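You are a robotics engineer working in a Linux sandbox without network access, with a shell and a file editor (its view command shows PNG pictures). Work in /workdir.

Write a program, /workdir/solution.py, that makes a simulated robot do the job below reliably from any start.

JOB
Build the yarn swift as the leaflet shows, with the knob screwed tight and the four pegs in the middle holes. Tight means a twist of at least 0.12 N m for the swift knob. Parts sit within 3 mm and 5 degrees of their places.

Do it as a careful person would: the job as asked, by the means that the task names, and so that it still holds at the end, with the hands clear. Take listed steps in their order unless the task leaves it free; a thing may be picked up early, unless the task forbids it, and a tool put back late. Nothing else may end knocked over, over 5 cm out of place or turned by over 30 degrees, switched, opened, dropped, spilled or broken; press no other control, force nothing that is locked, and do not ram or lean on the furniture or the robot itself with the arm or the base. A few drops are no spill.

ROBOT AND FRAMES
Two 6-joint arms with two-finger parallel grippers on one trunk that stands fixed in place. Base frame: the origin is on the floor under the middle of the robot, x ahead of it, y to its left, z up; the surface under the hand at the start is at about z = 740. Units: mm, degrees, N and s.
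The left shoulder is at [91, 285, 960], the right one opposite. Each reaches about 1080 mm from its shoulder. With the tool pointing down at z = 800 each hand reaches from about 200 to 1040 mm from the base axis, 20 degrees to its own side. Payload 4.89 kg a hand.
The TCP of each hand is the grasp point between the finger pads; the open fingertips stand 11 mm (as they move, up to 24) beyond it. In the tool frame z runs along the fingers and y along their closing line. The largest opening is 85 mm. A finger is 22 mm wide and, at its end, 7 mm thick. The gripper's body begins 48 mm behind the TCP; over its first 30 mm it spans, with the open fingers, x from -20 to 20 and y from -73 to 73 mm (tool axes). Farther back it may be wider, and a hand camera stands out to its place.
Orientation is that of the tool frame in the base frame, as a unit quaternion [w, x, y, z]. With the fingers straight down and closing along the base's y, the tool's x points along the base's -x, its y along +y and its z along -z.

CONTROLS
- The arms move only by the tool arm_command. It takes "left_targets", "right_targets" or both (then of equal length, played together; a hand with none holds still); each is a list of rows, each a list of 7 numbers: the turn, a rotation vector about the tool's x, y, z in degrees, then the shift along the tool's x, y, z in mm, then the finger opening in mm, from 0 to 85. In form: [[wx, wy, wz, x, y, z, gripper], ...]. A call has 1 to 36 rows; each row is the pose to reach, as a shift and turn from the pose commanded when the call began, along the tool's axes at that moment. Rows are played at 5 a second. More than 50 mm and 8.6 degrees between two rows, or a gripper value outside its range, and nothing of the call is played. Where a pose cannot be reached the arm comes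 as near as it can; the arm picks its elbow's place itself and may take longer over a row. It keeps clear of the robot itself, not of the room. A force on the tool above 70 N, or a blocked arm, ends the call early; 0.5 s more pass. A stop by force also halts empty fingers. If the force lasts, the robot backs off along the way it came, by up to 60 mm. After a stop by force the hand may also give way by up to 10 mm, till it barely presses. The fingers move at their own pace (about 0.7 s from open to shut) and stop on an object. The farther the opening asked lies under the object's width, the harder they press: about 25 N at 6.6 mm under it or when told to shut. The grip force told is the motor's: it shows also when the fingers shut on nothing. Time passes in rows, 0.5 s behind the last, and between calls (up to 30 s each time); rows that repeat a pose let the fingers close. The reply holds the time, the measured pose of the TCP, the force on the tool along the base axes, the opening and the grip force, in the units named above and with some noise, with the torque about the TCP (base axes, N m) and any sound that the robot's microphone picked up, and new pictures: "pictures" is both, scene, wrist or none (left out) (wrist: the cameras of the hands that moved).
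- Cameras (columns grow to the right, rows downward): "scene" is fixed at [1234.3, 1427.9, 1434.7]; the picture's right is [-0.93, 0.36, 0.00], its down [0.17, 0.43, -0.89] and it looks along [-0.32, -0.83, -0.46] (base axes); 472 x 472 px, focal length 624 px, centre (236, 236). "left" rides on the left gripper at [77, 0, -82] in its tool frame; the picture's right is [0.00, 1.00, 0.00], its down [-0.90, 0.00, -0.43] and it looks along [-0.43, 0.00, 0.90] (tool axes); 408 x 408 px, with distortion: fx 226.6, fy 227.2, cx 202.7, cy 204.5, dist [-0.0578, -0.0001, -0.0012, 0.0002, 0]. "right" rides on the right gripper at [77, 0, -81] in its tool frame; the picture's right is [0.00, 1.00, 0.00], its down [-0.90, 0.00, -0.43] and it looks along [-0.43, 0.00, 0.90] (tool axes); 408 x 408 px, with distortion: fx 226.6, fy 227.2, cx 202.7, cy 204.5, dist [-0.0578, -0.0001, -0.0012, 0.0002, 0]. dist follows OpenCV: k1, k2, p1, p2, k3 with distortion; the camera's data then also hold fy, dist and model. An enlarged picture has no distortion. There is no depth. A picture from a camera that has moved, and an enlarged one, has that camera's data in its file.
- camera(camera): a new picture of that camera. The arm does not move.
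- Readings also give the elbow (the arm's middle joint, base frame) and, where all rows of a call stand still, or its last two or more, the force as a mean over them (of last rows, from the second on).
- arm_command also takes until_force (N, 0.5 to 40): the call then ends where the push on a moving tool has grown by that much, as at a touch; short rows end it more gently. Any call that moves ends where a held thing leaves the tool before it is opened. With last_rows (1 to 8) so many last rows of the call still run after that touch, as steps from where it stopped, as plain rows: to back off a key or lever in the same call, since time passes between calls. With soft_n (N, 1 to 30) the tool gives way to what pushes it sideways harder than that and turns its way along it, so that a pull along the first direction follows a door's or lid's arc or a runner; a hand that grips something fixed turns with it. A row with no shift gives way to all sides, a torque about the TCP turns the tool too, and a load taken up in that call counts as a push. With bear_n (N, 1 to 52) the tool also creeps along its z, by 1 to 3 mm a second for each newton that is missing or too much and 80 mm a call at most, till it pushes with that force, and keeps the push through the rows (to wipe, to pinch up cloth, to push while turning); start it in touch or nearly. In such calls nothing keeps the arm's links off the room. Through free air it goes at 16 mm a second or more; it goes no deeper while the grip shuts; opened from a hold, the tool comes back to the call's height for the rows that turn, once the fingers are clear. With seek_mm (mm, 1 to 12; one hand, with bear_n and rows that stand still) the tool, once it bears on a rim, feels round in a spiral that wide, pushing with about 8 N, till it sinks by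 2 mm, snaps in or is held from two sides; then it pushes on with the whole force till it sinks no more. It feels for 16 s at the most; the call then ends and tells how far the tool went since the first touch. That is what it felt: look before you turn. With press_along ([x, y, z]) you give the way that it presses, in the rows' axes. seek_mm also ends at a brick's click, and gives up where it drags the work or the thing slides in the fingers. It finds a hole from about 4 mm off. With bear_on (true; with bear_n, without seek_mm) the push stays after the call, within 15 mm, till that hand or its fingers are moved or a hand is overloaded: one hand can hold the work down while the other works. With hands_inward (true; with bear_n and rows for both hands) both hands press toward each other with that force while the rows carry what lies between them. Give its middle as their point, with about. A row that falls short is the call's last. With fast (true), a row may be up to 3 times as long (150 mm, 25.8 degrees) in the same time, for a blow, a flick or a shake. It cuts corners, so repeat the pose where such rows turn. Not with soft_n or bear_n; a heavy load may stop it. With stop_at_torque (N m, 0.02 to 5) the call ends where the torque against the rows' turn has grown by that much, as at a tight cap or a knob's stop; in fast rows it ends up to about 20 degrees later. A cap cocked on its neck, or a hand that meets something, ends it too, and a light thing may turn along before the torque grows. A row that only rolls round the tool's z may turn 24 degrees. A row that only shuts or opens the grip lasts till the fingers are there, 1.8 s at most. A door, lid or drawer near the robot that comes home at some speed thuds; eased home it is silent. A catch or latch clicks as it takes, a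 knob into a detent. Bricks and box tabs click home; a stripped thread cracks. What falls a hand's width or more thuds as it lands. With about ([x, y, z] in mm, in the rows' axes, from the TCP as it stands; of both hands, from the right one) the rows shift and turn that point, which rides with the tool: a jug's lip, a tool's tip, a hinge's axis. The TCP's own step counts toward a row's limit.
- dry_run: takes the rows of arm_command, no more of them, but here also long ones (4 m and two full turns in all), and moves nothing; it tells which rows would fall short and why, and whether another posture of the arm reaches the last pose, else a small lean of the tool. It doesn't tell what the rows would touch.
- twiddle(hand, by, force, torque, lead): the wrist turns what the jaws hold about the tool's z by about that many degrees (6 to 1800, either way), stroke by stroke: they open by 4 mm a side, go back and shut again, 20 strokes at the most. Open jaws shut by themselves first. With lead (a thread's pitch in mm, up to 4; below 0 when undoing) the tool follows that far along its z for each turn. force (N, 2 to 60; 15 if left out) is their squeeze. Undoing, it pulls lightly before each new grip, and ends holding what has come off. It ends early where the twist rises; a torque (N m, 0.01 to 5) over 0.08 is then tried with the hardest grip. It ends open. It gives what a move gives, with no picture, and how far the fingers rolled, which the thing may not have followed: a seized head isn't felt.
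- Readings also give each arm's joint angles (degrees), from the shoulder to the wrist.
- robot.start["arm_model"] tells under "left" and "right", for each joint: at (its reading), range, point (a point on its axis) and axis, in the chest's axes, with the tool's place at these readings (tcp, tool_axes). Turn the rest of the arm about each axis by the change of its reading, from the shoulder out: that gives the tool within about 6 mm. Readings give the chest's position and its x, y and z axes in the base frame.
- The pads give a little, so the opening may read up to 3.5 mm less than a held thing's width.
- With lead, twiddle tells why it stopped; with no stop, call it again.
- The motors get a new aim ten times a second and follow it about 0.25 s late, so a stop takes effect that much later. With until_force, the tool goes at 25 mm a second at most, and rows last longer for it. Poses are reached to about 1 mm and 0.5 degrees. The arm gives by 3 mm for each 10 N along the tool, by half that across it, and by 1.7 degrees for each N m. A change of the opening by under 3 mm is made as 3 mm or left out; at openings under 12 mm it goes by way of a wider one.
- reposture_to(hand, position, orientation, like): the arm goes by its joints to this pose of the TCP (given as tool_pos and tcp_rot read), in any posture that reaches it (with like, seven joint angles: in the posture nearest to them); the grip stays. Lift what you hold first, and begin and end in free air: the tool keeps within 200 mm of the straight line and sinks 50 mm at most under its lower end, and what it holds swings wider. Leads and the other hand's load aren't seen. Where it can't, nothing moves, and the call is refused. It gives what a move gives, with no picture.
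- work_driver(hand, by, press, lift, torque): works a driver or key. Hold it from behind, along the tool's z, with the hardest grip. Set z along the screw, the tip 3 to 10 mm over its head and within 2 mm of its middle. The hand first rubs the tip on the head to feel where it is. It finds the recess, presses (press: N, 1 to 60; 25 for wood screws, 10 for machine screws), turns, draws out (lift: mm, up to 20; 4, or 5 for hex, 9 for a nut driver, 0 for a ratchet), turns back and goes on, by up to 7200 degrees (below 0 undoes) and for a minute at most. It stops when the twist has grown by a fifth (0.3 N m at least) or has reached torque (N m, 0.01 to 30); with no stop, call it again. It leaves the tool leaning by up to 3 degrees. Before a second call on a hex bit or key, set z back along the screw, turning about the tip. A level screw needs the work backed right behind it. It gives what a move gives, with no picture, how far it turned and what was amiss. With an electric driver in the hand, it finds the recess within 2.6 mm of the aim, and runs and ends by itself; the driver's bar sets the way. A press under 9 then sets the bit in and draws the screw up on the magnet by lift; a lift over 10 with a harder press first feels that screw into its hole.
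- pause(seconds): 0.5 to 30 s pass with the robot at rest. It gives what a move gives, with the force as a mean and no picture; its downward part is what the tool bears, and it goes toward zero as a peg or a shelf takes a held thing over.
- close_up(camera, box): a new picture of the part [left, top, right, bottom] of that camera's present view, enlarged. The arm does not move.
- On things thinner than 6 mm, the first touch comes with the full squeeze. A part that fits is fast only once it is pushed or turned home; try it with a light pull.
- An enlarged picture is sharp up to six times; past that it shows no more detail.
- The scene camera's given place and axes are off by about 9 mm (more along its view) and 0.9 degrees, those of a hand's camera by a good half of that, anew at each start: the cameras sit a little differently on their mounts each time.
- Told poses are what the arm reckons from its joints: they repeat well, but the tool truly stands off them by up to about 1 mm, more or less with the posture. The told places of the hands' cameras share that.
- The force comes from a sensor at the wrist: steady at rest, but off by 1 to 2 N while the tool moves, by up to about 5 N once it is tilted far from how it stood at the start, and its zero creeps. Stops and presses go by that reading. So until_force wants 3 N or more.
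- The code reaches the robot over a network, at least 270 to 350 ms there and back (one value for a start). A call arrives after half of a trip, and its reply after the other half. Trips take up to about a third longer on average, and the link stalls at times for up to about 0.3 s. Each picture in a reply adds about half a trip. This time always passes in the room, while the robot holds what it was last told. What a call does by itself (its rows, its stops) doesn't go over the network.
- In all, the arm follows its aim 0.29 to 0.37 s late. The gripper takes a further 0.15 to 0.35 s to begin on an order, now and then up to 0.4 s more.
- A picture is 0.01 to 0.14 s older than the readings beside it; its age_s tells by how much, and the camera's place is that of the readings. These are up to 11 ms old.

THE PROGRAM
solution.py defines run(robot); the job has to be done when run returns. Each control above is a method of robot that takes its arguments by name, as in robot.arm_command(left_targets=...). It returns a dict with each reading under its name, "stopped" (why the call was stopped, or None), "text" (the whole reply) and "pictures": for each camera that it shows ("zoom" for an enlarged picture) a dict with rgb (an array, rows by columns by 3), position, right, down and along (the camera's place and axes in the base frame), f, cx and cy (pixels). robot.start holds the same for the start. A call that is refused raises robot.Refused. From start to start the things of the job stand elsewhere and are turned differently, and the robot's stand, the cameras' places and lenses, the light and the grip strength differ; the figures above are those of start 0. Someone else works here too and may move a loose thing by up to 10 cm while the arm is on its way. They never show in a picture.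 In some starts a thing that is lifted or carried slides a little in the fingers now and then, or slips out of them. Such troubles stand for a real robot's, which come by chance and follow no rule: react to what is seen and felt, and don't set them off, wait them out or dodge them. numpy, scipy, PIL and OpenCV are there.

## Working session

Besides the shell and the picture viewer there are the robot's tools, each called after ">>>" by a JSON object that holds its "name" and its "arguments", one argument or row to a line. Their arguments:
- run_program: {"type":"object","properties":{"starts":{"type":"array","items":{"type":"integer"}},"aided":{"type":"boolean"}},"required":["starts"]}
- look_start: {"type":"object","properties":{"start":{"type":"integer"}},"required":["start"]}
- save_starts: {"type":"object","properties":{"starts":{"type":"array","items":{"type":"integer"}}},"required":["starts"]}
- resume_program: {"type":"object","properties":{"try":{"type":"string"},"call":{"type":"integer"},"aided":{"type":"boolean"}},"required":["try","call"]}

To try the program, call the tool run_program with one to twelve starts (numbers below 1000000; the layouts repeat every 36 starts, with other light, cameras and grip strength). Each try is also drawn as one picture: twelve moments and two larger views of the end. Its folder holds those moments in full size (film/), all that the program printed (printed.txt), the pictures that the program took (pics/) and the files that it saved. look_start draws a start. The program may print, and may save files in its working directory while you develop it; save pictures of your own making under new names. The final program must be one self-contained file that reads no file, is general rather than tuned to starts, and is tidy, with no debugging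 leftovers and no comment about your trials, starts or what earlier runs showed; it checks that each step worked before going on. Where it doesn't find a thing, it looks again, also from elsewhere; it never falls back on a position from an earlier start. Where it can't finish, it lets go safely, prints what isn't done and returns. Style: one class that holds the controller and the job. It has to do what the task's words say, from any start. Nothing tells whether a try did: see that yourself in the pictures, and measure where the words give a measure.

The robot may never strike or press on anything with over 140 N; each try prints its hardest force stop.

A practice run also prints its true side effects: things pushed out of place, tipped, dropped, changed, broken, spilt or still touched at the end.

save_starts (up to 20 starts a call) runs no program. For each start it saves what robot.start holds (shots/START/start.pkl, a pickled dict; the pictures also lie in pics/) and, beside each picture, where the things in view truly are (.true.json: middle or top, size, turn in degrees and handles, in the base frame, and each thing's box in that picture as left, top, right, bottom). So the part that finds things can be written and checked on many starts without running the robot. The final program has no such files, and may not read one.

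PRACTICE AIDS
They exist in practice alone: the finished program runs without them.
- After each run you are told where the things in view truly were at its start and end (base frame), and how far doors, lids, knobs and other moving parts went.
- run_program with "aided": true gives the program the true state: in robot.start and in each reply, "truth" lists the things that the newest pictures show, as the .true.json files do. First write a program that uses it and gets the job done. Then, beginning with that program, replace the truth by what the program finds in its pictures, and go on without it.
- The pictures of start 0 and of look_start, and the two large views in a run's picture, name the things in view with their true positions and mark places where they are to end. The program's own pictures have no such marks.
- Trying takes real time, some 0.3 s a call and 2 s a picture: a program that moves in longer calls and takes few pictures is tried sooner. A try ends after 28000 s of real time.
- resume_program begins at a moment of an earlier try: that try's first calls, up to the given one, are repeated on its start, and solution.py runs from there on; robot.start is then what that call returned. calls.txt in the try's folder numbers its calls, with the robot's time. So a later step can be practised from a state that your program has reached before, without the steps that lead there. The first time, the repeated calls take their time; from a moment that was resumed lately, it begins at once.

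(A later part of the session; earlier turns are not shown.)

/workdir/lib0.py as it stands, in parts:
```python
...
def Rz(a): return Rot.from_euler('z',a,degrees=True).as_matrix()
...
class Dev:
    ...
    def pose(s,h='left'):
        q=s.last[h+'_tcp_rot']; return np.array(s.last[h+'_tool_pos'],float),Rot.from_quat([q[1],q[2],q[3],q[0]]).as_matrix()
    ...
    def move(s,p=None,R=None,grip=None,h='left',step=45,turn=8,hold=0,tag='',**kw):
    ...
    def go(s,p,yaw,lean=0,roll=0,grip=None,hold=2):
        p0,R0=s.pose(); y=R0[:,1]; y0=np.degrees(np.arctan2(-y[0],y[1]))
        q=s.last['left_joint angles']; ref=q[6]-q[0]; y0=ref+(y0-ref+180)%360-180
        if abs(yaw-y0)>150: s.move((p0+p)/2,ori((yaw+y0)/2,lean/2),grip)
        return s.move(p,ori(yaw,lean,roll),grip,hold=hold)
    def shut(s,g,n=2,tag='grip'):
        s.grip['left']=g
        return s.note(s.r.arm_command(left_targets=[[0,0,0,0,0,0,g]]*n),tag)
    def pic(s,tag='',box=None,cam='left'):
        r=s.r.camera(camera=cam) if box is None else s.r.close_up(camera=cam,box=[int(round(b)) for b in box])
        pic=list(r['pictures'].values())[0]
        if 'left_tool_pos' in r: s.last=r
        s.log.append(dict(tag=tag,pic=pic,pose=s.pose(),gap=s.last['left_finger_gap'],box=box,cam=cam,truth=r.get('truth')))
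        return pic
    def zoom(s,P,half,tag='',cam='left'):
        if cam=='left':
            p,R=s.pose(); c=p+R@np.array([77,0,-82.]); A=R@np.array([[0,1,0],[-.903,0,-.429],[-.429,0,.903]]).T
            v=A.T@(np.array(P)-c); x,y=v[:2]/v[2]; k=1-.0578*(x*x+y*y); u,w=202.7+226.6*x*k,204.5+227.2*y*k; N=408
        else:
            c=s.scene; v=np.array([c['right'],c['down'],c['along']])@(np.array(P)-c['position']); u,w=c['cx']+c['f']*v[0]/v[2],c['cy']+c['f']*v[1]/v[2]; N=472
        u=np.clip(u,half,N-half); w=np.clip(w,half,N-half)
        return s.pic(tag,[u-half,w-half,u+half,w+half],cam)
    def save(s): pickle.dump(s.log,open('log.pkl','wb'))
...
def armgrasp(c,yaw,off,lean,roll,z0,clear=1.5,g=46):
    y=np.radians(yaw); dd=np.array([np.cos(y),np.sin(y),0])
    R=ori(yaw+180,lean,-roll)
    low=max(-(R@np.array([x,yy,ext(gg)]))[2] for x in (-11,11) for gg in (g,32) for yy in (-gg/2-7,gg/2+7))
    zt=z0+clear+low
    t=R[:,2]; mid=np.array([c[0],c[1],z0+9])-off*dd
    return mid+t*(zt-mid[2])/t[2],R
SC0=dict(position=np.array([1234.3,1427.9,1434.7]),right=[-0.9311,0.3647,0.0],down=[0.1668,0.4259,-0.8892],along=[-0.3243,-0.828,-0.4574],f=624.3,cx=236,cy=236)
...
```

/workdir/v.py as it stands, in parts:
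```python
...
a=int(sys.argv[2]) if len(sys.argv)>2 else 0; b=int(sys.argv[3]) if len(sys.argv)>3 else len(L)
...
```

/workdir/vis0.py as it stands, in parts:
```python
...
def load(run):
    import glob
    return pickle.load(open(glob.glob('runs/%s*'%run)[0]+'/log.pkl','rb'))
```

View /workdir/tmp/a.png

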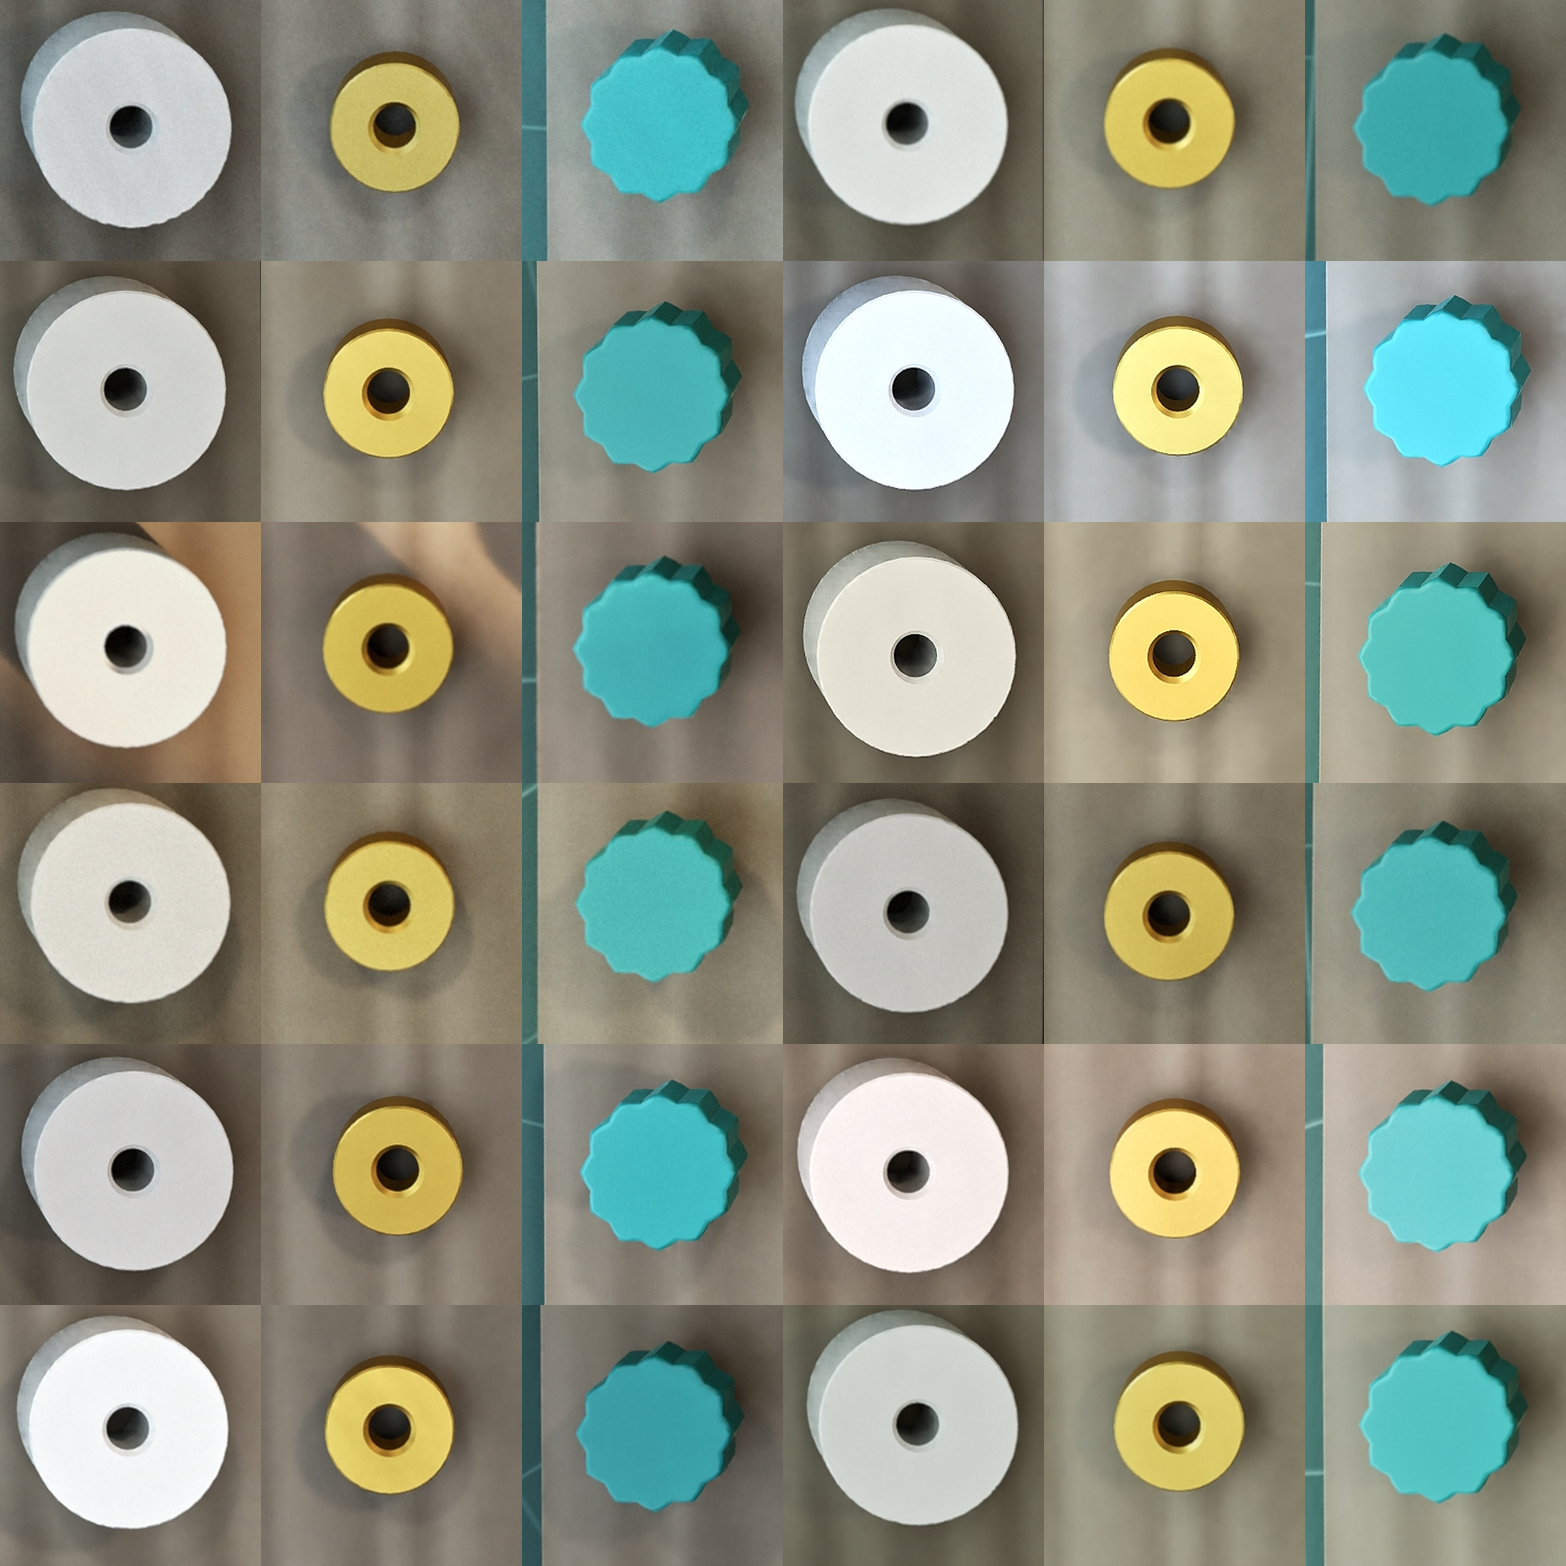

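View /workdir/tmp/b.png

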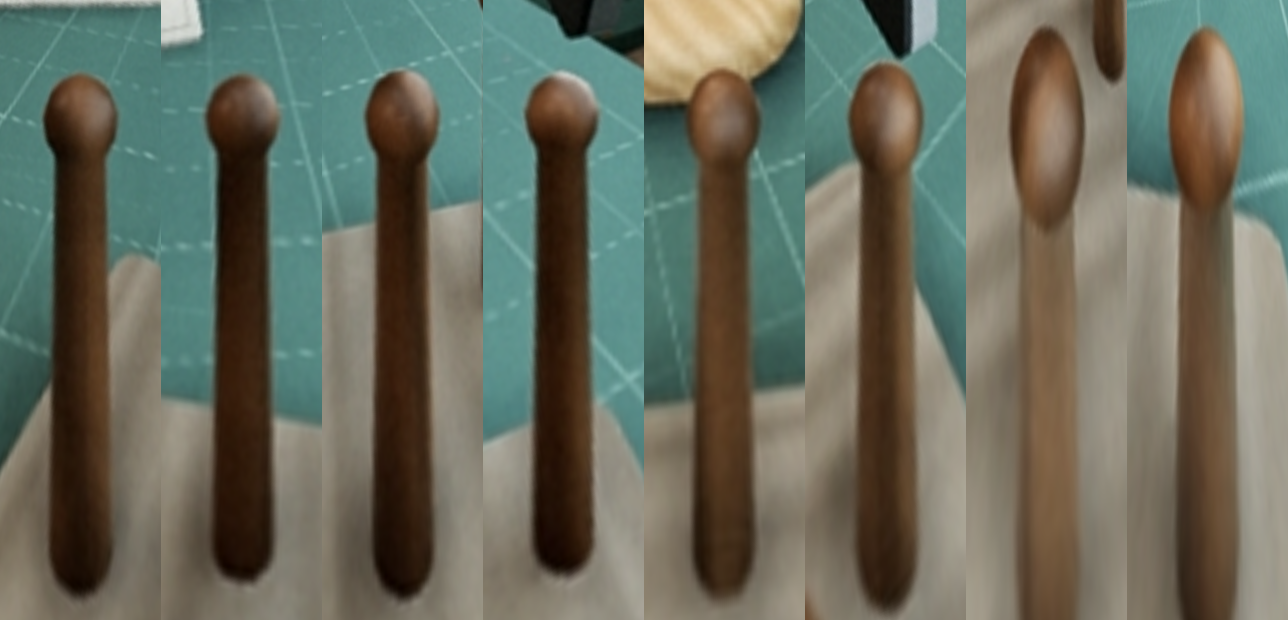

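```bash
cd /workdir && ls && cat lib0.py && cat exp.py && cat kin.py && cat vis0.py && cat eng.py
```

```text
eng.py
exp.py
kin.py
lib0.py
mont.py
pics
runs
shots
solution.py
start0
t1.py
t2.py
t3.py
tmp
v.py
vis0.py
import numpy as np, pickle, cv2, time
from scipy.spatial.transform import Rotation as Rot
def Rz(a): return Rot.from_euler('z',a,degrees=True).as_matrix()
def Ry(a): return Rot.from_euler('y',a,degrees=True).as_matrix()
def Rx(a): return Rot.from_euler('x',a,degrees=True).as_matrix()
DOWN=np.diag([-1.,1,-1])
def ori(yaw,lean=0,roll=0):
    # lean>0: fingers point toward the camera's side (camera on top)
    return Rz(yaw)@Rx(roll)@DOWN@Ry(lean)
class Dev:
    def __init__(s,robot):
        s.r=robot; s.last=robot.start; s.grip={'left':85,'right':85}; s.log=[]
        if s.last['left_grasp_force']>3: s.grip['left']=0
        else: s.grip['left']=min(85,s.last['left_finger_gap'])
    def pose(s,h='left'):
        q=s.last[h+'_tcp_rot']; return np.array(s.last[h+'_tool_pos'],float),Rot.from_quat([q[1],q[2],q[3],q[0]]).as_matrix()
    def note(s,r,tag=''):
        s.last=r
        print(tag,'t',r['time'],'p',r['left_tool_pos'],'F',r['left_force'],'T',r['left_wrist_torque'],'gap',r['left_finger_gap'],r['left_grasp_force'],'stop',r['stopped'])
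        extra=[l for l in r['text'].split('\n') if not l.startswith(('left_','right_','time','chest','left joints allow','right joints allow'))]
        if extra: print('     ',extra)
        return r
    def move(s,p=None,R=None,grip=None,h='left',step=45,turn=8,hold=0,tag='',**kw):
        p0,R0=s.pose(h)
        p=p0 if p is None else np.array(p,float); R=R0 if R is None else R
        if grip is not None: s.grip[h]=grip
        d=R0.T@(p-p0); w=Rot.from_matrix(R0.T@R).as_rotvec(degrees=True)
        n=max(1,int(np.ceil(max(np.linalg.norm(d)/step,np.linalg.norm(w)/turn))))
        if n+hold>36:
            f=30/n
            s.move(p0+(p-p0)*f,R0@Rot.from_rotvec(w*f,degrees=True).as_matrix(),None,h,step,turn,0,tag,**kw)
            return s.move(p,R,None,h,step,turn,hold,tag,**kw)
        rows=[[*(w*k/n),*(d*k/n),s.grip[h]] for k in list(range(1,n+1))+[n]*hold]
        rows=[[float(x) for x in r] for r in rows]
        return s.note(s.r.arm_command(**{h+'_targets':rows},**kw),tag)
    def go(s,p,yaw,lean=0,roll=0,grip=None,hold=2):
        p0,R0=s.pose(); y=R0[:,1]; y0=np.degrees(np.arctan2(-y[0],y[1]))
        q=s.last['left_joint angles']; ref=q[6]-q[0]; y0=ref+(y0-ref+180)%360-180
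        if abs(yaw-y0)>150: s.move((p0+p)/2,ori((yaw+y0)/2,lean/2),grip)
        return s.move(p,ori(yaw,lean,roll),grip,hold=hold)
    def shut(s,g,n=2,tag='grip'):
        s.grip['left']=g
        return s.note(s.r.arm_command(left_targets=[[0,0,0,0,0,0,g]]*n),tag)
    def pic(s,tag='',box=None,cam='left'):
        r=s.r.camera(camera=cam) if box is None else s.r.close_up(camera=cam,box=[int(round(b)) for b in box])
        pic=list(r['pictures'].values())[0]
        if 'left_tool_pos' in r: s.last=r
        s.log.append(dict(tag=tag,pic=pic,pose=s.pose(),gap=s.last['left_finger_gap'],box=box,cam=cam,truth=r.get('truth')))
        return pic
    def zoom(s,P,half,tag='',cam='left'):
        if cam=='left':
            p,R=s.pose(); c=p+R@np.array([77,0,-82.]); A=R@np.array([[0,1,0],[-.903,0,-.429],[-.429,0,.903]]).T
            v=A.T@(np.array(P)-c); x,y=v[:2]/v[2]; k=1-.0578*(x*x+y*y); u,w=202.7+226.6*x*k,204.5+227.2*y*k; N=408
        else:
            c=s.scene; v=np.array([c['right'],c['down'],c['along']])@(np.array(P)-c['position']); u,w=c['cx']+c['f']*v[0]/v[2],c['cy']+c['f']*v[1]/v[2]; N=472
        u=np.clip(u,half,N-half); w=np.clip(w,half,N-half)
        return s.pic(tag,[u-half,w-half,u+half,w+half],cam)
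    def save(s): pickle.dump(s.log,open('log.pkl','wb'))
def things(truth,name): return [t for t in truth if t['name']==name]

def ext(g): return 24-57.15*(np.cos(np.radians(5.9))-np.sqrt(1-(g/114.3-0.1028)**2))
def show(d,names=None):
    for t in d.last.get('truth',[]) or []:
        if names is None or t['name'] in names: print('      ',t['name'],t['centre'],t['yaw'],t['tilt'],t['foot_top_z'])
def look(d,tag,P,names=None,half=40):
    d.pic(tag); 
    for t in d.log[-1]['truth']:
        if names is None or t['name'] in names: print('      ',t['name'],t['centre'],t['yaw'],t['tilt'],t['foot_top_z'])
    if P is not None: d.zoom(P,half,tag,'scene')
def armgrasp(c,yaw,off,lean,roll,z0,clear=1.5,g=46):
    y=np.radians(yaw); dd=np.array([np.cos(y),np.sin(y),0])
    R=ori(yaw+180,lean,-roll)
    low=max(-(R@np.array([x,yy,ext(gg)]))[2] for x in (-11,11) for gg in (g,32) for yy in (-gg/2-7,gg/2+7))
    zt=z0+clear+low
    t=R[:,2]; mid=np.array([c[0],c[1],z0+9])-off*dd
    return mid+t*(zt-mid[2])/t[2],R
SC0=dict(position=np.array([1234.3,1427.9,1434.7]),right=[-0.9311,0.3647,0.0],down=[0.1668,0.4259,-0.8892],along=[-0.3243,-0.828,-0.4574],f=624.3,cx=236,cy=236)
def tru(d,name,tilt=None):
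    T=d.r.camera(camera='left')['truth']
    if not [t for t in T if t['name']==name and (tilt is None or abs(t['tilt']-tilt)<45)]: T=d.r.camera(camera='scene')['truth']
    return [t for t in T if t['name']==name and (tilt is None or abs(t['tilt']-tilt)<45)][0]
def run(robot):
    d=Dev(robot); T=robot.start['truth']; d.scene=robot.start['pictures']['scene']
    d.log.append(dict(tag='start',pic=d.scene,truth=T,pose=d.pose(),cam='scene'))
    try:
        d.move([380,-420,1080],h='right')
        b=np.array(things(T,'swift base')[0]['centre']); board=things(T,'swift peg board')[0]; by=board['yaw']
        for p in ((520,200,1040),(740,360,1040),(900,560,1040)):
            d.go(np.array(p),130,25); d.pic('survey')
        arm=things(T,'swift arm'); c=(np.array(arm[0]['centre'])+arm[1]['centre'])/2
        y=np.radians(arm[0]['yaw']); dd=np.array([np.cos(y),np.sin(y),0]); n=np.array([-dd[1],dd[0],0])
        d.go(c-110*dd-60*n+[0,0,120],arm[0]['yaw']+180,30,-10); d.pic('arms')
        for dx,dy,z,yaw,lean in ((0,0,870,150,30),(-20,20,940,80,0),(0,0,860,0,0),(-40,30,900,-70,0),(-60,0,930,20,-20)):
            d.go(np.array([b[0]+dx,b[1]+dy,z]),yaw,lean); d.pic('base'); d.zoom([b[0],b[1],815],40,'spindle')
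        b=np.array(things(T,'brass collar')[0]['centre'])
        d.go(np.array([b[0],b[1],930]),by+90,0); d.pic('board')
        for n in ('nylon bush','brass collar','swift knob'):
            d.zoom(things(T,n)[0]['centre'],40,n)
        b=np.array(board['centre'])
        d.go(np.array([b[0],b[1],930]),by+90,-25); d.pic('board')
        d.go(np.array([b[0],b[1],930]),by+180,0); d.pic('board')
    finally: d.save()
import numpy as np, pickle, json
from scipy.spatial.transform import Rotation as Rot
def truth(s):
    th={}
    for c in ('scene','left','right'):
        for t in json.load(open(f'shots/{s}/pics/000_{c}.true.json'))['things']:
            th[(t['name'],tuple(t['centre']))]=t
    return list(th.values())
def ik(p,R,pan=(60,420),z0=960):
    """returns wrist distance from shoulder (max 817), q1, q5-ish, wrist pitch"""
    t=R[:,2]
    w=p-242.1*t
    d=w[:2]-pan; D=np.hypot(*d)
    q1=np.arctan2(d[1],d[0])+np.arcsin(134/D)
    rad=np.array([np.cos(q1),np.sin(q1),0]); lat=np.array([-np.sin(q1),np.cos(q1),0])
    a=np.cross(t,lat); n=np.linalg.norm(a); a/=n
    if a@rad<0 and t[2]<0: a=-a
    W=w-100*a
    r=(W[:2]-pan)@rad[:2]
    return np.hypot(r,W[2]-z0),np.degrees(q1),np.degrees(np.arccos(t@lat)),np.degrees(np.arctan2(a[2],a@rad))
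if __name__=='__main__':
    for s in range(20):
        th=truth(s)
        for arm in [t for t in th if t['name']=='swift arm']:
            c=np.array(arm['centre']); y=np.radians(arm['yaw']); d=np.array([np.cos(y),np.sin(y),0]); n=np.array([-d[1],d[0],0])
            out=[]
            for off in (0,100,170):
                o=[]
                for al in (0,30,45,60):
                    best=None
                    for be in range(0,50,1):
                        t=np.sin(np.radians(al))*d+np.cos(np.radians(al))*(np.array([0,0,-1])*np.cos(np.radians(be))+n*np.sin(np.radians(be)))
                        R=np.zeros((3,3));R[:,2]=t
                        if ik(c-off*d,R)[0]<812: best=be;break
                    o.append('%3s'%(best if best is not None else '-'))
                out.append(' '.join(o))
            print('%2d'%s,'%3d'%arm['tilt'],' | '.join(out))
import numpy as np, cv2, pickle
from scipy.spatial.transform import Rotation as Rot
from scipy.optimize import least_squares
from scipy import ndimage as ndi
HALF=0.5
def cam(pic,cal=np.zeros(6)):
    A0=np.array([pic['right'],pic['down'],pic['along']],float)
    u,_,vt=np.linalg.svd(A0); A0=u@vt
    return np.array(pic['position'])+A0.T@cal[:3], Rot.from_rotvec(cal[3:],degrees=True).as_matrix()@A0
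def proj(pic,P,cal=np.zeros(6),half=None):
    C,A=cam(pic,cal); v=(np.asarray(P,float)-C)@A.T
    x,y=v[...,0]/v[...,2],v[...,1]/v[...,2]
    if 'dist' in pic:
        k1,k2,p1,p2,k3=pic['dist']; r=x*x+y*y; k=1+r*(k1+r*(k2+r*k3))
        x,y=x*k+2*p1*x*y+p2*(r+2*x*x),y*k+p1*(r+2*y*y)+2*p2*x*y
    h=HALF if half is None else half
    return np.stack([pic['cx']+pic['f']*x-h,pic['cy']+pic.get('fy',pic['f'])*y-h],-1)
def ortho(pic,c,z,size,res,yaw=0,cal=np.zeros(6),half=None):
    a=np.radians(yaw); ex=np.array([np.cos(a),np.sin(a),0]); ey=np.array([np.sin(a),-np.cos(a),0])
    i=(np.arange(int(size[0]/res)+1)*res-size[0]/2); j=(np.arange(int(size[1]/res)+1)*res-size[1]/2)
    P=np.array([c[0],c[1],z])+i[None,:,None]*ex+j[:,None,None]*ey
    uv=proj(pic,P,cal,half).astype(np.float32)
    return cv2.remap(np.ascontiguousarray(pic['rgb']),uv[...,0],uv[...,1],cv2.INTER_CUBIC)
def load(run):
    import glob
    return pickle.load(open(glob.glob('runs/%s*'%run)[0]+'/log.pkl','rb'))
from vis0 import *
def prep(pic):
    if 'log' not in pic:
        pic['log']=cv2.GaussianBlur(np.log(pic['rgb'].astype(np.float32)+25),(0,0),0.8)
    return pic['log']
def ring(r,z,n=60,c=(0,0)):
    a=np.arange(n)*2*np.pi/n
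    return np.stack([c[0]+r*np.cos(a),c[1]+r*np.sin(a),np.full(n,float(z))],1)
def hull(pic,P,cal,n=100):
    uv=proj(pic,P,cal); i=cv2.convexHull(uv.astype(np.float32),returnPoints=False)[:,0]; i=np.r_[i,i[0]]
    s=np.r_[0,np.cumsum(np.linalg.norm(np.diff(uv[i],axis=0),axis=1))]; t=(np.arange(n)+.5)/n*s[-1]
    return np.stack([np.interp(t,s,P[i,k]) for k in range(3)],1)
def normals(uv):
    t=np.roll(uv,-1,0)-np.roll(uv,1,0); n=np.stack([t[:,1],-t[:,0]],1); n/=np.linalg.norm(n,axis=1)[:,None]
    return n*np.sign(((uv-uv.mean(0))*n).sum())
def slide(pic,uv,n,w,r):
    L=prep(pic); gy,gx=np.gradient(cv2.GaussianBlur(L,(0,0),1),axis=(0,1)); pad=((2*r,2*r),(2*r,2*r),(0,0)); gx=np.pad(gx,pad); gy=np.pad(gy,pad)
    sc=np.zeros((2*r+1,2*r+1))
    for (u,v),nn in zip(np.round(uv).astype(int)+2*r,n):
        if min(u,v)<r or max(u,v)>=len(gx)-r: continue
        g=-(gx[v-r:v+r+1,u-r:u+r+1]*nn[0]+gy[v-r:v+r+1,u-r:u+r+1]*nn[1])
        e=np.linalg.norm(g,axis=2) if w is None else np.maximum(g@w,0)
        sc+=e/(e+.05)
    j,i=np.unravel_index(sc.argmax(),sc.shape); return np.array([i-r,j-r]),sc.max()/len(uv)
def edges(pic,uv,n,w,r):
    L=prep(pic); k=np.arange(-r-1,r+1.01,.5); t=np.stack([-n[:,1],n[:,0]],1)
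    S=0
    for o in (-1,0,1):
        q=(uv[:,None]+k[None,:,None]*n[:,None]+o*t[:,None]).astype(np.float32)
        S=S+cv2.remap(L,q[...,0],q[...,1],cv2.INTER_LINEAR,borderMode=cv2.BORDER_REPLICATE)/3
    g=S[:,:-2]-S[:,2:]; k=k[1:-1]
    e=np.linalg.norm(g,axis=2) if w is None else g@w
    i=e[:,1:-1].argmax(1)+1; j=np.arange(len(uv)); a,b,c=e[j,i-1],e[j,i],e[j,i+1]
    ok=(b>=a)&(b>=c)&(b>.02)&(uv.min(1)>r+2)&(uv.max(1)<len(L)-r-3)
    d=k[i]+.25*(a-c)/np.minimum(a-2*b+c,-1e-9)
    return d,ok,b
```

View /workdir/start0/pics/000_scene.png

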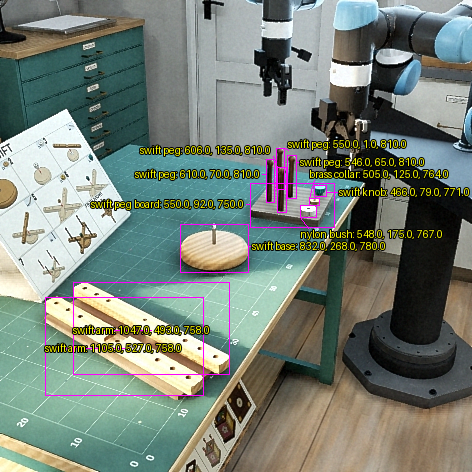

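```bash
cd /workdir && cat mont.py v.py t3.py; ls runs; python3 - <<'E'
from vis0 import *
L=load('008_start0')
for i,l in enumerate(L): print(i,l['tag'],l['pic']['rgb'].shape)
ims=[cv2.resize(L[i]['pic']['rgb'],(500,500),interpolation=cv2.INTER_CUBIC) for i in (1,2,3,4,5,15)]
cv2.imwrite('tmp/a.png',np.vstack([np.hstack(ims[:3]),np.hstack(ims[3:])])[...,::-1])
for t in L[0]['truth']: print(t)
E
```

```text
import sys
from PIL import Image, ImageDraw
def mont(files,out,cols=3,size=None,label=True):
    ims=[Image.open(f).convert('RGB') if isinstance(f,str) else Image.fromarray(f) for f in files]
    if size: ims=[i.resize((size,int(size*i.height/i.width)),Image.LANCZOS) for i in ims]
    w=max(i.width for i in ims);h=max(i.height for i in ims)
    rows=(len(ims)+cols-1)//cols
    M=Image.new('RGB',(w*cols,h*rows))
    for k,i in enumerate(ims):
        if label and isinstance(files[k],str):
            d=ImageDraw.Draw(i); t='/'.join(files[k].split('/')[-3:]); d.rectangle([0,0,6*len(t)+4,12],fill=(0,0,0)); d.text((2,0),t,fill=(255,255,0))
        M.paste(i,((k%cols)*w,(k//cols)*h))
    M.save(out)
if __name__=='__main__':
    mont(sys.argv[4:],sys.argv[1],int(sys.argv[2]),int(sys.argv[3]) or None)
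import pickle,sys,glob
from mont import mont
run=sorted(glob.glob('runs/*'))[-1] if sys.argv[1]=='-' else glob.glob('runs/%s*'%sys.argv[1])[0]
L=pickle.load(open(run+'/log.pkl','rb'))
a=int(sys.argv[2]) if len(sys.argv)>2 else 0; b=int(sys.argv[3]) if len(sys.argv)>3 else len(L)
import cv2,numpy as np
ims=[]
for i,l in list(enumerate(L))[a:b]:
    im=cv2.resize(np.ascontiguousarray(l['pic']['rgb']),(400,400),interpolation=cv2.INTER_AREA); cv2.putText(im,'%d %s'%(i,l['tag']),(3,14),0,0.5,(255,0,255),1); ims.append(im)
mont(ims,'tmp/a.png',4)
print(run,len(L))
from eng import *
from mont import mont
S=[0,1,3,4,5,6,7,9,12,14,18,19]
cals=pickle.load(open('tmp/cals2.pkl','rb')); ims=[]
for s in S:
    L=pickle.load(open(f'runs/008_start{s}/log.pkl','rb')); cal=cals[s][:6]
    row=[]
    for n in ('nylon bush','brass collar','swift knob'):
        t=[t for t in L[0]['truth'] if t['name']==n][0]; p=[l['pic'] for l in L if l['tag']==n][0]
        row.append(ortho(p,t['centre'],t['foot_top_z'][1],(52,52),.2,t['yaw']+180,cal))
    ims+=row
mont(ims,'tmp/a.png',6)
L=pickle.load(open(f'runs/008_start3/log.pkl','rb')); cal=cals[3][:6]
ims=[]
for l in L[-2:]:
  p=l['pic']
  for t in [t for t in L[0]['truth'] if t['name']=='swift peg']:
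    C,A=cam(p,cal); c=np.array(t['centre']); v=c-C; v[2]=0; v/=np.linalg.norm(v); e=np.array([v[1],-v[0],0])
    P=np.array([c[0],c[1],0])+np.arange(-20,20.1,.25)[None,:,None]*e+np.arange(895,740,-.25)[:,None,None]*np.array([0,0,1])
    uv=proj(p,P,cal).astype(np.float32); ims.append(cv2.remap(p['rgb'],uv[...,0],uv[...,1],cv2.INTER_CUBIC))
mont(ims,'tmp/b.png',8)
002_start0
003_start0
004_start0
005_start0
006_start0
007_start0
008_start0
008_start1
008_start12
008_start14
008_start18
008_start19
008_start3
008_start4
008_start5
008_start6
008_start7
008_start9
0 start (472, 472, 3)
1 survey (408, 408, 3)
2 survey (408, 408, 3)
3 survey (408, 408, 3)
4 arms (408, 408, 3)
5 base (408, 408, 3)
6 spindle (408, 408, 3)
7 base (408, 408, 3)
8 spindle (408, 408, 3)
9 base (408, 408, 3)
10 spindle (408, 408, 3)
11 base (408, 408, 3)
12 spindle (408, 408, 3)
13 base (408, 408, 3)
14 spindle (408, 408, 3)
15 board (408, 408, 3)
16 nylon bush (408, 408, 3)
17 brass collar (408, 408, 3)
18 swift knob (408, 408, 3)
19 board (408, 408, 3)
20 board (408, 408, 3)
{'name': 'swift base', 'centre': [832.0, 268.0, 780.0], 'size': [152.0, 152.0, 81.0], 'yaw': -156.0, 'tilt': 0, 'foot_top_z': [740.0, 821.0]}
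{'name': 'nylon bush', 'centre': [548.0, 175.0, 767.0], 'size': [40.0, 40.0, 14.0], 'yaw': -131.0, 'tilt': 0, 'foot_top_z': [760.0, 774.0]}
{'name': 'swift arm', 'centre': [1105.0, 527.0, 758.0], 'size': [380.0, 32.0, 18.0], 'yaw': -60.0, 'tilt': 0, 'foot_top_z': [749.0, 767.0]}
{'name': 'swift arm', 'centre': [1047.0, 493.0, 758.0], 'size': [380.0, 32.0, 18.0], 'yaw': -60.0, 'tilt': 180, 'foot_top_z': [749.0, 767.0]}
{'name': 'brass collar', 'centre': [505.0, 125.0, 764.0], 'size': [26.0, 26.0, 9.0], 'yaw': -131.0, 'tilt': 0, 'foot_top_z': [760.0, 769.0]}
{'name': 'swift peg', 'centre': [606.0, 135.0, 810.0], 'size': [19.0, 19.0, 131.0], 'yaw': -131.0, 'tilt': 0, 'foot_top_z': [744.0, 875.0]}
{'name': 'swift peg', 'centre': [610.0, 70.0, 810.0], 'size': [19.0, 19.0, 131.0], 'yaw': -131.0, 'tilt': 0, 'foot_top_z': [744.0, 875.0]}
{'name': 'swift peg', 'centre': [546.0, 65.0, 810.0], 'size': [19.0, 19.0, 131.0], 'yaw': -131.0, 'tilt': 0, 'foot_top_z': [744.0, 875.0]}
{'name': 'swift peg', 'centre': [550.0, 1.0, 810.0], 'size': [19.0, 19.0, 131.0], 'yaw': -131.0, 'tilt': 0, 'foot_top_z': [744.0, 875.0]}
{'name': 'swift knob', 'centre': [466.0, 79.0, 771.0], 'size': [32.0, 32.0, 22.0], 'yaw': -131.0, 'tilt': 0, 'foot_top_z': [760.0, 782.0]}
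{'name': 'swift peg board', 'centre': [550.0, 92.0, 750.0], 'size': [190.0, 180.0, 20.0], 'yaw': -131.0, 'tilt': 0, 'foot_top_z': [740.0, 760.0]}
```

View /workdir/tmp/a.png

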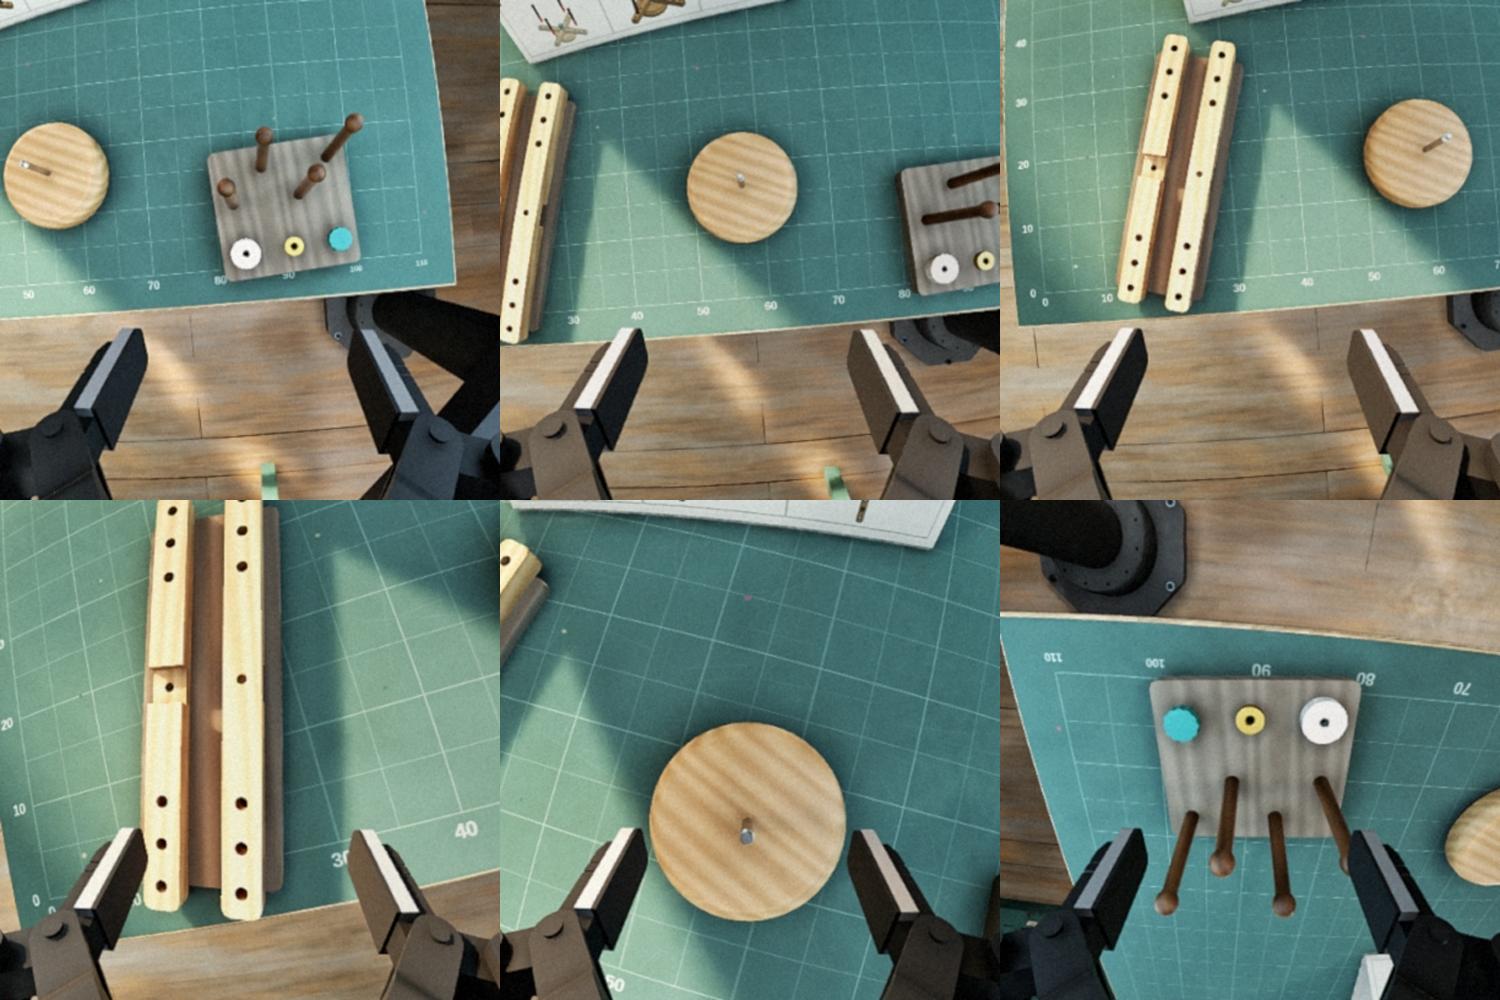

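```bash
cd /workdir && tail -n 12 runs/005_start0/calls.txt | cut -c1-200; ls runs/005_start0; python3 - <<'E'
from vis0 import *
import glob
for f in sorted(glob.glob('runs/008*/log.pkl')):
    L=pickle.load(open(f,'rb')); T=L[0]['truth']
    for l in L[1:]:
        for t in l['truth'] or []:
            d=min([np.linalg.norm(np.array(t['centre'])-u['centre']) for u in T if u['name']==t['name']] or [0])
            if d>2: print(f,l['tag'],t['name'],d)
c=pickle.load(open('tmp/cals2.pkl','rb')); print(c[0].round(2))
L=load('008_start0'); print({k:v for k,v in L[1]['pic'].items() if k!='rgb'}); print({k:v for k,v in L[6]['pic'].items() if k!='rgb'})
E
```

```text
36 55.3 s arm_command
37 59.1 s arm_command
38 61.2 s arm_command
39 61.5 s camera
40 62.0 s close_up
41 65.3 s arm_command
42 65.6 s camera
43 66.2 s close_up
44 68.0 s arm_command
45 69.6 s arm_command
46 69.9 s camera
47 70.5 s close_up
calls.txt
film
film.png
log.pkl
pics
printed.txt
solution.py
[ 1.6100e+00 -9.6600e+00  2.6200e+00 -4.0000e-02  6.1000e-01  3.2000e-01
  8.3253e+02  2.6857e+02  8.1964e+02  2.8900e+00  4.0000e+00  2.6200e+00
  8.4700e+00  7.7020e+01  7.6164e+02  7.2210e+01  7.6997e+02  7.4767e+02]
{'position': array([ 542.5,  173.6, 1145.9]), 'right': array([-0.7667, -0.6421, -0.    ]), 'down': array([-0.6421,  0.7667,  0.0071]), 'along': array([-0.0046,  0.0055, -1.    ]), 'f': 226.6, 'cx': 202.7, 'cy': 204.5, 'fy': 227.2, 'dist': array([-0.0578, -0.0001, -0.0012,  0.0002,  0.    ]), 'model': 'radial', 'age_s': 0.09}
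{'position': array([855.8, 255.5, 979.2]), 'right': array([-0.4993, -0.8665,  0.0053]), 'down': array([-0.8639,  0.4973, -0.0802]), 'along': array([ 0.0668, -0.0447, -0.9967]), 'f': 1139.1, 'cx': 207.6, 'cy': -83.0, 'age_s': 0.083}
```

```bash
cd /workdir && cat > lib1.py <<'E'
from scipy.optimize import least_squares
CAL=np.array([1.61,-9.66,2.62,-0.04,0.61,0.32]); SP=np.array([832.53,268.57])
def cam(pic,cal=CAL):
    A0=np.array([pic['right'],pic['down'],pic['along']],float)
    u,_,vt=np.linalg.svd(A0); A0=u@vt
    return np.array(pic['position'])+A0.T@cal[:3], Rot.from_rotvec(cal[3:],degrees=True).as_matrix()@A0
def proj(pic,P,cal=CAL):
    C,A=cam(pic,cal); v=(np.asarray(P,float)-C)@A.T
    x,y=v[...,0]/v[...,2],v[...,1]/v[...,2]
    if 'dist' in pic:
        k1,k2,p1,p2,k3=pic['dist']; r=x*x+y*y; k=1+r*(k1+r*(k2+r*k3))
        x,y=x*k+2*p1*x*y+p2*(r+2*x*x),y*k+p1*(r+2*y*y)+2*p2*x*y
    return np.stack([pic['cx']+pic['f']*x-.5,pic['cy']+pic.get('fy',pic['f'])*y-.5],-1)
def spot(pic,P,r=5,search=6):
    P=np.array(P,float); res=.25; n=int((r+search+4)/res); k=np.arange(-n,n+1)*res
    X=P+k[None,:,None]*np.array([1,0,0])+k[:,None,None]*np.array([0,1,0]); uv=proj(pic,X).astype(np.float32)
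    if uv.min()<0 or uv.max()>len(pic['rgb']): return None
    g=cv2.remap(np.ascontiguousarray(pic['rgb']),uv[...,0],uv[...,1],cv2.INTER_CUBIC).astype(float).mean(2)
    rr=np.hypot(k[None],k[:,None]); ker=((rr>r)&(rr<r+2.5))/((rr>r)&(rr<r+2.5)).sum()-((rr<r)&(rr>r-2.5))/((rr<r)&(rr>r-2.5)).sum()
    s=cv2.filter2D(g,-1,ker); s[rr>search]=-1e3
    j,i=np.unravel_index(s.argmax(),s.shape)
    return X[j,i],s.max()
def arm_fit(pic,c,yaw,z,offs=(-170,-135,-100,100,135,170),search=8):
    y=np.radians(yaw); dd=np.array([np.cos(y),np.sin(y),0]); S=[];Q=[]
    for s in offs:
        h=spot(pic,np.r_[c[:2],z]+s*dd,search=search)
        if h and h[1]>25: S.append(s);Q.append(h[0])
    S=np.array(S);Q=np.array(Q)
    f=lambda x:(x[:2]+S[:,None]*np.array([np.cos(x[2]),np.sin(x[2])])-Q[:,:2]).ravel()
    r=least_squares(f,[c[0],c[1],y],loss='soft_l1',f_scale=.5)
    print('  arm',r.x[:2].round(1),np.degrees(r.x[2]).round(2),S,r.fun.round(1))
    return r.x[:2],np.degrees(r.x[2])
def hv(yaw): return np.array([np.cos(np.radians(yaw)),np.sin(np.radians(yaw)),0])
def settle(d,p,R,tag=''):
    d.move(p,R,hold=2,tag=tag)
    if np.linalg.norm(d.pose()[0]-p)>.3: d.move(p,R,hold=2,tag=tag)
E
cat > exp.py <<'E'
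def run(robot):
    d=Dev(robot); d.scene=SC0
    try:
        d.go(np.array([900,560,1000]),122,25,grip=85); p=d.pic('arms')
        c,y=arm_fit(p,[1011,554],-58,767,search=10); c,y=arm_fit(p,c,y,767,search=3)
        c2,y2=arm_fit(p,[902,444],-60,758); c2,y2=arm_fit(p,c2,y2,758,search=3)
        off=42
        g,R=armgrasp(c,y,off,30,0,749)
        d.move(g-60*R[:,2],R,46,hold=2); d.pic('pre'); settle(d,g,R,'at'); d.shut(20,3)
        p0,R0=d.pose(); inhand=R0.T@(np.r_[c,749]-p0); print('inhand',inhand, 'truth',len(d.last['truth']))
        d.move(p0+[0,0,110],R,hold=2,tag='lift'); d.pic('held'); d.zoom(np.r_[c,758+110],50,'held')
        R2=Rz(-25-y)@R
        tgt=np.r_[SP,830]-R2@inhand
        d.move(tgt+[0,0,30],R2); settle(d,tgt,R2,'above'); d.pic('above'); d.zoom(np.r_[SP,839],50,'above'); d.zoom(np.r_[SP,800],60,'above','scene')
        d.move(tgt-[0,0,50],R2,step=3,until_force=5,tag='down'); print('bottom z',d.pose()[0]+d.pose()[1]@inhand)
        d.pic('down'); d.zoom(np.r_[SP,800],60,'down','scene')
        d.shut(50,3); d.move(d.pose()[0]-60*R2[:,2],R2); d.pic('off')
        d.go(np.r_[SP-[30,0],1000],155,25,grip=85); p=d.pic('arm1')
        c,y=arm_fit(p,SP,-25,804,search=5); d.zoom(np.r_[SP,800],60,'down','scene')
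    finally: d.save()
E
cat lib0.py lib1.py exp.py > solution.py
```

```text
(no output)
```

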